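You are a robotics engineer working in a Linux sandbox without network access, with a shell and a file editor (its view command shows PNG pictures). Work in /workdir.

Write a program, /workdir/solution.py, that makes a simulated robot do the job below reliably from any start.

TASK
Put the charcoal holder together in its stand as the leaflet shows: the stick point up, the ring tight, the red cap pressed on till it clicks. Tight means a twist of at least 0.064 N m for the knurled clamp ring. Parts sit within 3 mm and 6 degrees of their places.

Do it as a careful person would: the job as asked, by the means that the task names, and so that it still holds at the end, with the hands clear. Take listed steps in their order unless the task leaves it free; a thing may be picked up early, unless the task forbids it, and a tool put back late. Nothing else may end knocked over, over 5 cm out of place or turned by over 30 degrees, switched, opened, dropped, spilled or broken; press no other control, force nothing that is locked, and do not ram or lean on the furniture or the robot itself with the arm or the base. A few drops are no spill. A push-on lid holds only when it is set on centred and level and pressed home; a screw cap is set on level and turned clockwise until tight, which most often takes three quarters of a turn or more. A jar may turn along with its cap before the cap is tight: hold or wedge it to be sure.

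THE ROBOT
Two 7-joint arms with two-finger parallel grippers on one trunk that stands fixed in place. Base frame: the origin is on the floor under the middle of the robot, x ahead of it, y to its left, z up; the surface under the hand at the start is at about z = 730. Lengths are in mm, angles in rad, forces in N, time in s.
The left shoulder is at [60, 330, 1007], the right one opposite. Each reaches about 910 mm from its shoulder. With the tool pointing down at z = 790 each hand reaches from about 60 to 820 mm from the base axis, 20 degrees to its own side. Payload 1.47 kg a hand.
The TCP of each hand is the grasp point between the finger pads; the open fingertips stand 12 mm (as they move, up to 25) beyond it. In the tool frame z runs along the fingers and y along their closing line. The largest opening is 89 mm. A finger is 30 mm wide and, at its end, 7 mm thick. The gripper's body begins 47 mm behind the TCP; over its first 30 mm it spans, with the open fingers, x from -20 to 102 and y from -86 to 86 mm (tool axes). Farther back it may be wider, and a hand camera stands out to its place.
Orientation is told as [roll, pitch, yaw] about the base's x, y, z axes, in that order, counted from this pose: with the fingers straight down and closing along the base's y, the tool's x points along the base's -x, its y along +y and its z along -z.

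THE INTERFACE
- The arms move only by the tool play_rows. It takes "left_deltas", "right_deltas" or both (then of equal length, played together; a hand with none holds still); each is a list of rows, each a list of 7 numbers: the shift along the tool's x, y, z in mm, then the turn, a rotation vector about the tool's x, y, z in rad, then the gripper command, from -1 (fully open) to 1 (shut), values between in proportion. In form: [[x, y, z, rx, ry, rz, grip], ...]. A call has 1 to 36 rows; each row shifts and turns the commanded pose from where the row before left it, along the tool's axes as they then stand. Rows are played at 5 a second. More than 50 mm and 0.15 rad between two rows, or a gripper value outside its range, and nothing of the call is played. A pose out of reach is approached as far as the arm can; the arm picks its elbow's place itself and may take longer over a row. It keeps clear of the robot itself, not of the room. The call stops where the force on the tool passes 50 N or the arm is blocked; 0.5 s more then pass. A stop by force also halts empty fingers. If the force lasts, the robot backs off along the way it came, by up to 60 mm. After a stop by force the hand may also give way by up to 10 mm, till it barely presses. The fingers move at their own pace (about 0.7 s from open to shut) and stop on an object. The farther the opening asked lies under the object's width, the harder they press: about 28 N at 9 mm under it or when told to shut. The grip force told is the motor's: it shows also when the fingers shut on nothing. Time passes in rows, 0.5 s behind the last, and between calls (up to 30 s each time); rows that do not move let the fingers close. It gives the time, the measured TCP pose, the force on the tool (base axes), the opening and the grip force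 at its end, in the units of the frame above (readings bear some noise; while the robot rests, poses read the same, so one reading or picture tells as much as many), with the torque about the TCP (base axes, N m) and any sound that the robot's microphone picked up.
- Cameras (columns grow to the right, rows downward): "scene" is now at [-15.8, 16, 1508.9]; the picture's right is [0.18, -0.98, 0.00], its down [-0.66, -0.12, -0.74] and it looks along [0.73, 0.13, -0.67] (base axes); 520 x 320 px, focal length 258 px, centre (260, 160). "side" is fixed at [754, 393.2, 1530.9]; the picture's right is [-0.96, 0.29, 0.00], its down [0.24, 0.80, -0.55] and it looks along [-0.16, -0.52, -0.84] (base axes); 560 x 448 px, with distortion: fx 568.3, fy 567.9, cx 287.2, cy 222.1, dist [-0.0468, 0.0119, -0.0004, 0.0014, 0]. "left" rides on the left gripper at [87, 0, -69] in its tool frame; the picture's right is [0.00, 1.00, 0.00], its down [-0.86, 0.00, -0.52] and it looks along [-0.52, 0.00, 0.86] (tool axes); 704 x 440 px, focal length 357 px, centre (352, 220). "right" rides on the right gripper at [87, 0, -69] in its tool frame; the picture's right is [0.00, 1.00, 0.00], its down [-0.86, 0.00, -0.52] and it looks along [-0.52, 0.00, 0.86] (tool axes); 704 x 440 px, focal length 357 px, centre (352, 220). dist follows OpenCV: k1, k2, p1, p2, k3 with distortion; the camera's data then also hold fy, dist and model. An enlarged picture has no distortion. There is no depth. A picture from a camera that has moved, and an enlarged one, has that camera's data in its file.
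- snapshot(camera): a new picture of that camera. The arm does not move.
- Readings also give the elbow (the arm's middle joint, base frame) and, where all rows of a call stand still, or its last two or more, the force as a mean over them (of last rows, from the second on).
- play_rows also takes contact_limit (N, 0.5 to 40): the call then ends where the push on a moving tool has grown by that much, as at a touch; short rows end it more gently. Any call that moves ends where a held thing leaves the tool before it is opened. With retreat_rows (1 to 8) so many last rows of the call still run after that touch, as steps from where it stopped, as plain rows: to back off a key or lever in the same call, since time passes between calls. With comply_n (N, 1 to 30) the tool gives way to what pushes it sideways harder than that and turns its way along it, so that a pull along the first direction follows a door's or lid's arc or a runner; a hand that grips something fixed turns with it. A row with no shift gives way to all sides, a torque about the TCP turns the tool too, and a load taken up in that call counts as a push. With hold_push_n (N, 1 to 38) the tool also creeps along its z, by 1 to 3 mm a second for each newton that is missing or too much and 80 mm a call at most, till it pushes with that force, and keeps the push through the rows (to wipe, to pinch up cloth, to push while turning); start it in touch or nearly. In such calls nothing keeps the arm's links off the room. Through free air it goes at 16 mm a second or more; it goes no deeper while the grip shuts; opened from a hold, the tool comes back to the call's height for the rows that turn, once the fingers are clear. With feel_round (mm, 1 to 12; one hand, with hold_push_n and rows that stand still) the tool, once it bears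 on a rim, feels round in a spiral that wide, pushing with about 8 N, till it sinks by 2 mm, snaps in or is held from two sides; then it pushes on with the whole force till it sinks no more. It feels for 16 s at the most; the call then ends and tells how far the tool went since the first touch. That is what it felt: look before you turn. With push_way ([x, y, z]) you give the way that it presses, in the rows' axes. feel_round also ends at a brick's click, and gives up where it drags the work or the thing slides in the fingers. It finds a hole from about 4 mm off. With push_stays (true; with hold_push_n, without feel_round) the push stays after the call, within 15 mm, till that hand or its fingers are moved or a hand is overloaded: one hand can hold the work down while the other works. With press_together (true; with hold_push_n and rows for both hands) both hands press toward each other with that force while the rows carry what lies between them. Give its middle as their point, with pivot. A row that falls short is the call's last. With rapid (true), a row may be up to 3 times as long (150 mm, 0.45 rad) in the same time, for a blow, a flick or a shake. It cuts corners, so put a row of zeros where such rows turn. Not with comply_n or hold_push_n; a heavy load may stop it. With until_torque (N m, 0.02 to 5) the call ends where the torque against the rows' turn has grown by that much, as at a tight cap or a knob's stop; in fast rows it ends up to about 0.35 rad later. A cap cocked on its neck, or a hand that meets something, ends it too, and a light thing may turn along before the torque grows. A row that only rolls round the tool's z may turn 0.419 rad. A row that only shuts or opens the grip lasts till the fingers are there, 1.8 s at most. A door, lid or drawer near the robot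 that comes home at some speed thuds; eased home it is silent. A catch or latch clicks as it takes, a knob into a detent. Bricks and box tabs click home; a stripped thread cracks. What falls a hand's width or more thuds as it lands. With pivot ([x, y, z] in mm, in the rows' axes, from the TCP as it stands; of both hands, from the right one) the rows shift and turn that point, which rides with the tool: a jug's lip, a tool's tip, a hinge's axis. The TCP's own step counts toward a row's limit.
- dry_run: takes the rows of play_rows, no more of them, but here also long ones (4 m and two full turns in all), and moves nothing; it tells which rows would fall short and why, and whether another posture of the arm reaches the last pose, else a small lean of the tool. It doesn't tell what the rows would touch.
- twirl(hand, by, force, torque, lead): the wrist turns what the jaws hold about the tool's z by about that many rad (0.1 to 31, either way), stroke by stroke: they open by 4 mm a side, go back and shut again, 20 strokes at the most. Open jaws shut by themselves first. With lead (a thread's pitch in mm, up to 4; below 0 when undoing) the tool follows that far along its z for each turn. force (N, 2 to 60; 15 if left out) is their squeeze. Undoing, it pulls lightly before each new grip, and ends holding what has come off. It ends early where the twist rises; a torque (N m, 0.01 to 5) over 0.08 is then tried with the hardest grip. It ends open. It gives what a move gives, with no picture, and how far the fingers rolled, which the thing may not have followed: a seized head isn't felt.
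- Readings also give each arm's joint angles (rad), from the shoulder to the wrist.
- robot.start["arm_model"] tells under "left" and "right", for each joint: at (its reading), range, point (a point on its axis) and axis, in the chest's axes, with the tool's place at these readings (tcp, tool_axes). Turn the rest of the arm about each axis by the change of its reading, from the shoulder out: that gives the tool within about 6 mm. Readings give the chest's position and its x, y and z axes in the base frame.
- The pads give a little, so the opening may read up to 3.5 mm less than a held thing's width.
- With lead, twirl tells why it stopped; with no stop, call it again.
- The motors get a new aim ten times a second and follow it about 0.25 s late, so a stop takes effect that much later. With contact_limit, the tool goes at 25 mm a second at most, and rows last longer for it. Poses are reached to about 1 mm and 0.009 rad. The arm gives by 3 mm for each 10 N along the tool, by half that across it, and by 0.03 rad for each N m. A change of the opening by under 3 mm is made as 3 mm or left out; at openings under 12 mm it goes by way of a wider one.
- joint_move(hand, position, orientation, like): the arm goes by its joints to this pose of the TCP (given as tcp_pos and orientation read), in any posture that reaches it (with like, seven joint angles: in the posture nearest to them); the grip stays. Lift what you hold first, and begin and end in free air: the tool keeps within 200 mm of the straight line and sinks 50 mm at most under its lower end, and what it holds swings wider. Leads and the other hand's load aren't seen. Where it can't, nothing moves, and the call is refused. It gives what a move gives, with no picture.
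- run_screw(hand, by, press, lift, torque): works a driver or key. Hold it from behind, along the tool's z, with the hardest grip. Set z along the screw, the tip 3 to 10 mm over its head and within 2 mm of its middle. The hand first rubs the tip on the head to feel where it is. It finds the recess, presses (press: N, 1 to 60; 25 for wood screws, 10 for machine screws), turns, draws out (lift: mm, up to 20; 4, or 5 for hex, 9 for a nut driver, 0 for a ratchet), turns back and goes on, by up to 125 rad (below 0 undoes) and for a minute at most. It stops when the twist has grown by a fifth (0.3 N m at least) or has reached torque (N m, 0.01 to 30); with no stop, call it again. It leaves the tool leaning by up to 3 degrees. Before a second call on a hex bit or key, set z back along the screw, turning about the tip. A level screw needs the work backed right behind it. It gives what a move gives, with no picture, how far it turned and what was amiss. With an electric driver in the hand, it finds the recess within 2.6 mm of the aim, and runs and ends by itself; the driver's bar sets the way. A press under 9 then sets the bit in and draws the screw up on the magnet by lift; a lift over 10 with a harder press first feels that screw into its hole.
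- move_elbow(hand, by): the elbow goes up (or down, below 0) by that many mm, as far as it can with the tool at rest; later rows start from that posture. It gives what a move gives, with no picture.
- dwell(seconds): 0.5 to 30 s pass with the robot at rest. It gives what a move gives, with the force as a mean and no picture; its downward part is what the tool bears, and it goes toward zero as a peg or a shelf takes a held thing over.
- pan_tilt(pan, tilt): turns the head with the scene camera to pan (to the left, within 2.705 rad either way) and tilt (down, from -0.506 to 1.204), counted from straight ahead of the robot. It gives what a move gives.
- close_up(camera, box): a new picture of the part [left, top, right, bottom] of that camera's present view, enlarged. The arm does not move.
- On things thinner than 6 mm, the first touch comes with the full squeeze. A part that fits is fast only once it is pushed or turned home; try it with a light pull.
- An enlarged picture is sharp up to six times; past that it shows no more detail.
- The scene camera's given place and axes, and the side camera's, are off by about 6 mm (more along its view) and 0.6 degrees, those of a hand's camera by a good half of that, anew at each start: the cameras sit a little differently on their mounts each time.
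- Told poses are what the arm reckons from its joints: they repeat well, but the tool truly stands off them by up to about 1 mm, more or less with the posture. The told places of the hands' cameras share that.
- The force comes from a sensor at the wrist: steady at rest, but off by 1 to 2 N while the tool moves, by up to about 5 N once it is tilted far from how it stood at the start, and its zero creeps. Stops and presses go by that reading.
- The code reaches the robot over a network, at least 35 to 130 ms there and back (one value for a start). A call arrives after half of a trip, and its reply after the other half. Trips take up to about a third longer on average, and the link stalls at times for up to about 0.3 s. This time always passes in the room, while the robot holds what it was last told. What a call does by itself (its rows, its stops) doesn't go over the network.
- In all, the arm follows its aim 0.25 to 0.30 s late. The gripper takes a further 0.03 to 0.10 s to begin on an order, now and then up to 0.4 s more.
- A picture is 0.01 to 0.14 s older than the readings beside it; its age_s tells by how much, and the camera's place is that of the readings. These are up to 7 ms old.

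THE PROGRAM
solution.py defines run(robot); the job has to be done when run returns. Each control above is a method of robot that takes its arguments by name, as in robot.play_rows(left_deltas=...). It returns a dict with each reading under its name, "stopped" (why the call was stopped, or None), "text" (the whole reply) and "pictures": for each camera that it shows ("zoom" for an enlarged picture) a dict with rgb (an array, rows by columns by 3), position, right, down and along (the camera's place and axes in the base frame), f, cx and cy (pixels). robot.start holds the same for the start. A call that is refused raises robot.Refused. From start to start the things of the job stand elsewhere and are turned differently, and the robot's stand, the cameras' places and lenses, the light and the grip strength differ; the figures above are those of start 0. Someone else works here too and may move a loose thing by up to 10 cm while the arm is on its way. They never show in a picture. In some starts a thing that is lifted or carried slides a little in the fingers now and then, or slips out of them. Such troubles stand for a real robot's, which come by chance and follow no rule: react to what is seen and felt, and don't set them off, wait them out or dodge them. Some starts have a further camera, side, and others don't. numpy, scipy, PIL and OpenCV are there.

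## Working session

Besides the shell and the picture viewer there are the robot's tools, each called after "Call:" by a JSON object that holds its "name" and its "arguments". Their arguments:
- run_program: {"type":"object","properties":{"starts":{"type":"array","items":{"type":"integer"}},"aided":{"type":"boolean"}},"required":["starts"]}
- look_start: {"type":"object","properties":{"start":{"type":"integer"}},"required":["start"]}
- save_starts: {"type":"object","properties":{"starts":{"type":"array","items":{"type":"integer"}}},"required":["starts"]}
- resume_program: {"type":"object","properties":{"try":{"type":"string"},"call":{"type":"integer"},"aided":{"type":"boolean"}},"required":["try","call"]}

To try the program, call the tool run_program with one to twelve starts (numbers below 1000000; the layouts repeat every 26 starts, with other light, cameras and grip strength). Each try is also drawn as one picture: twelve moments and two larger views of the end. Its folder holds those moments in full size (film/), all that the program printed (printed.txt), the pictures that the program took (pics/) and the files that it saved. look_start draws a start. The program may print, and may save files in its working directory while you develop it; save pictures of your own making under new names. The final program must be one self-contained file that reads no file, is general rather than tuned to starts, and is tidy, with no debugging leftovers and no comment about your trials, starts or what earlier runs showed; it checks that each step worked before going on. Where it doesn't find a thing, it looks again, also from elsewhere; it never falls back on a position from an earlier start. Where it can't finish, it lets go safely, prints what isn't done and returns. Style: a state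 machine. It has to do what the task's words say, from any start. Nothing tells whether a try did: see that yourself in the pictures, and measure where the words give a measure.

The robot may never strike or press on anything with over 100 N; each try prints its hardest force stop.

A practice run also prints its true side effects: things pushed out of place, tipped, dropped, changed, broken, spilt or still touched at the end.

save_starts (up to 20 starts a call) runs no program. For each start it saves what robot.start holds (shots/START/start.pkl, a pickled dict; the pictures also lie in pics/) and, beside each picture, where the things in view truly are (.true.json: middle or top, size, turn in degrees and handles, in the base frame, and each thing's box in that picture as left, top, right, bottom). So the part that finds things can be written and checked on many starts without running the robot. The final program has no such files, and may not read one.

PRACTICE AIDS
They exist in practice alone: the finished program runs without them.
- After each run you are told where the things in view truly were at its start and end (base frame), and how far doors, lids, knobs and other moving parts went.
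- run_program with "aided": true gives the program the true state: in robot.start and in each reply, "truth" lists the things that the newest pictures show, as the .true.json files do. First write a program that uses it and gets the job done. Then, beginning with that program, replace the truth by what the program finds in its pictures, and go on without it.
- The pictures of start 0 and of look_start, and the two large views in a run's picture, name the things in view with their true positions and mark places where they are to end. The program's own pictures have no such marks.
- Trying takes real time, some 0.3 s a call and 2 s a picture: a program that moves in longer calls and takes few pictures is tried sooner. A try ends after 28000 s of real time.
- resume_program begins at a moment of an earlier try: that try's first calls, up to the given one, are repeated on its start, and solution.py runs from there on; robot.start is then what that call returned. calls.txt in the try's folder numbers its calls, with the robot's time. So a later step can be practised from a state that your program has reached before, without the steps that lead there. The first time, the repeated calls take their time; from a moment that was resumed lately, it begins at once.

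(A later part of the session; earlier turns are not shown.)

View /workdir/final_sheet2.jpg

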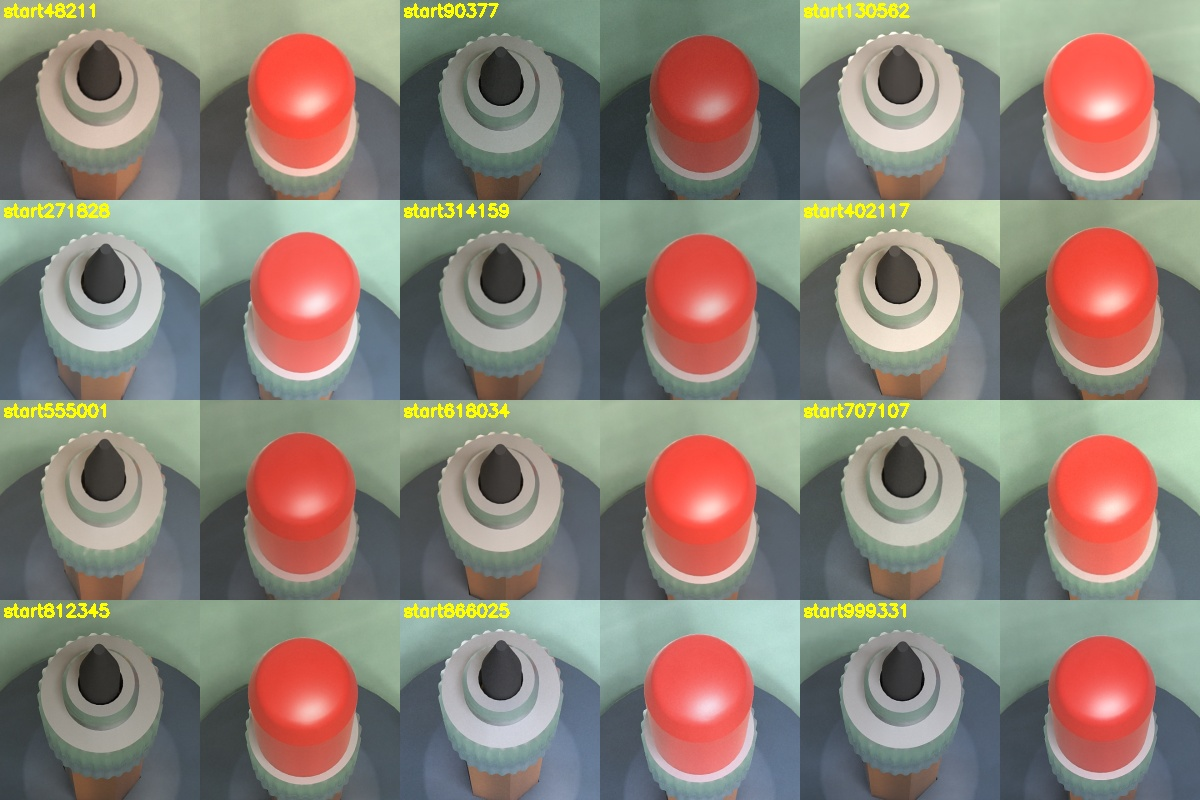

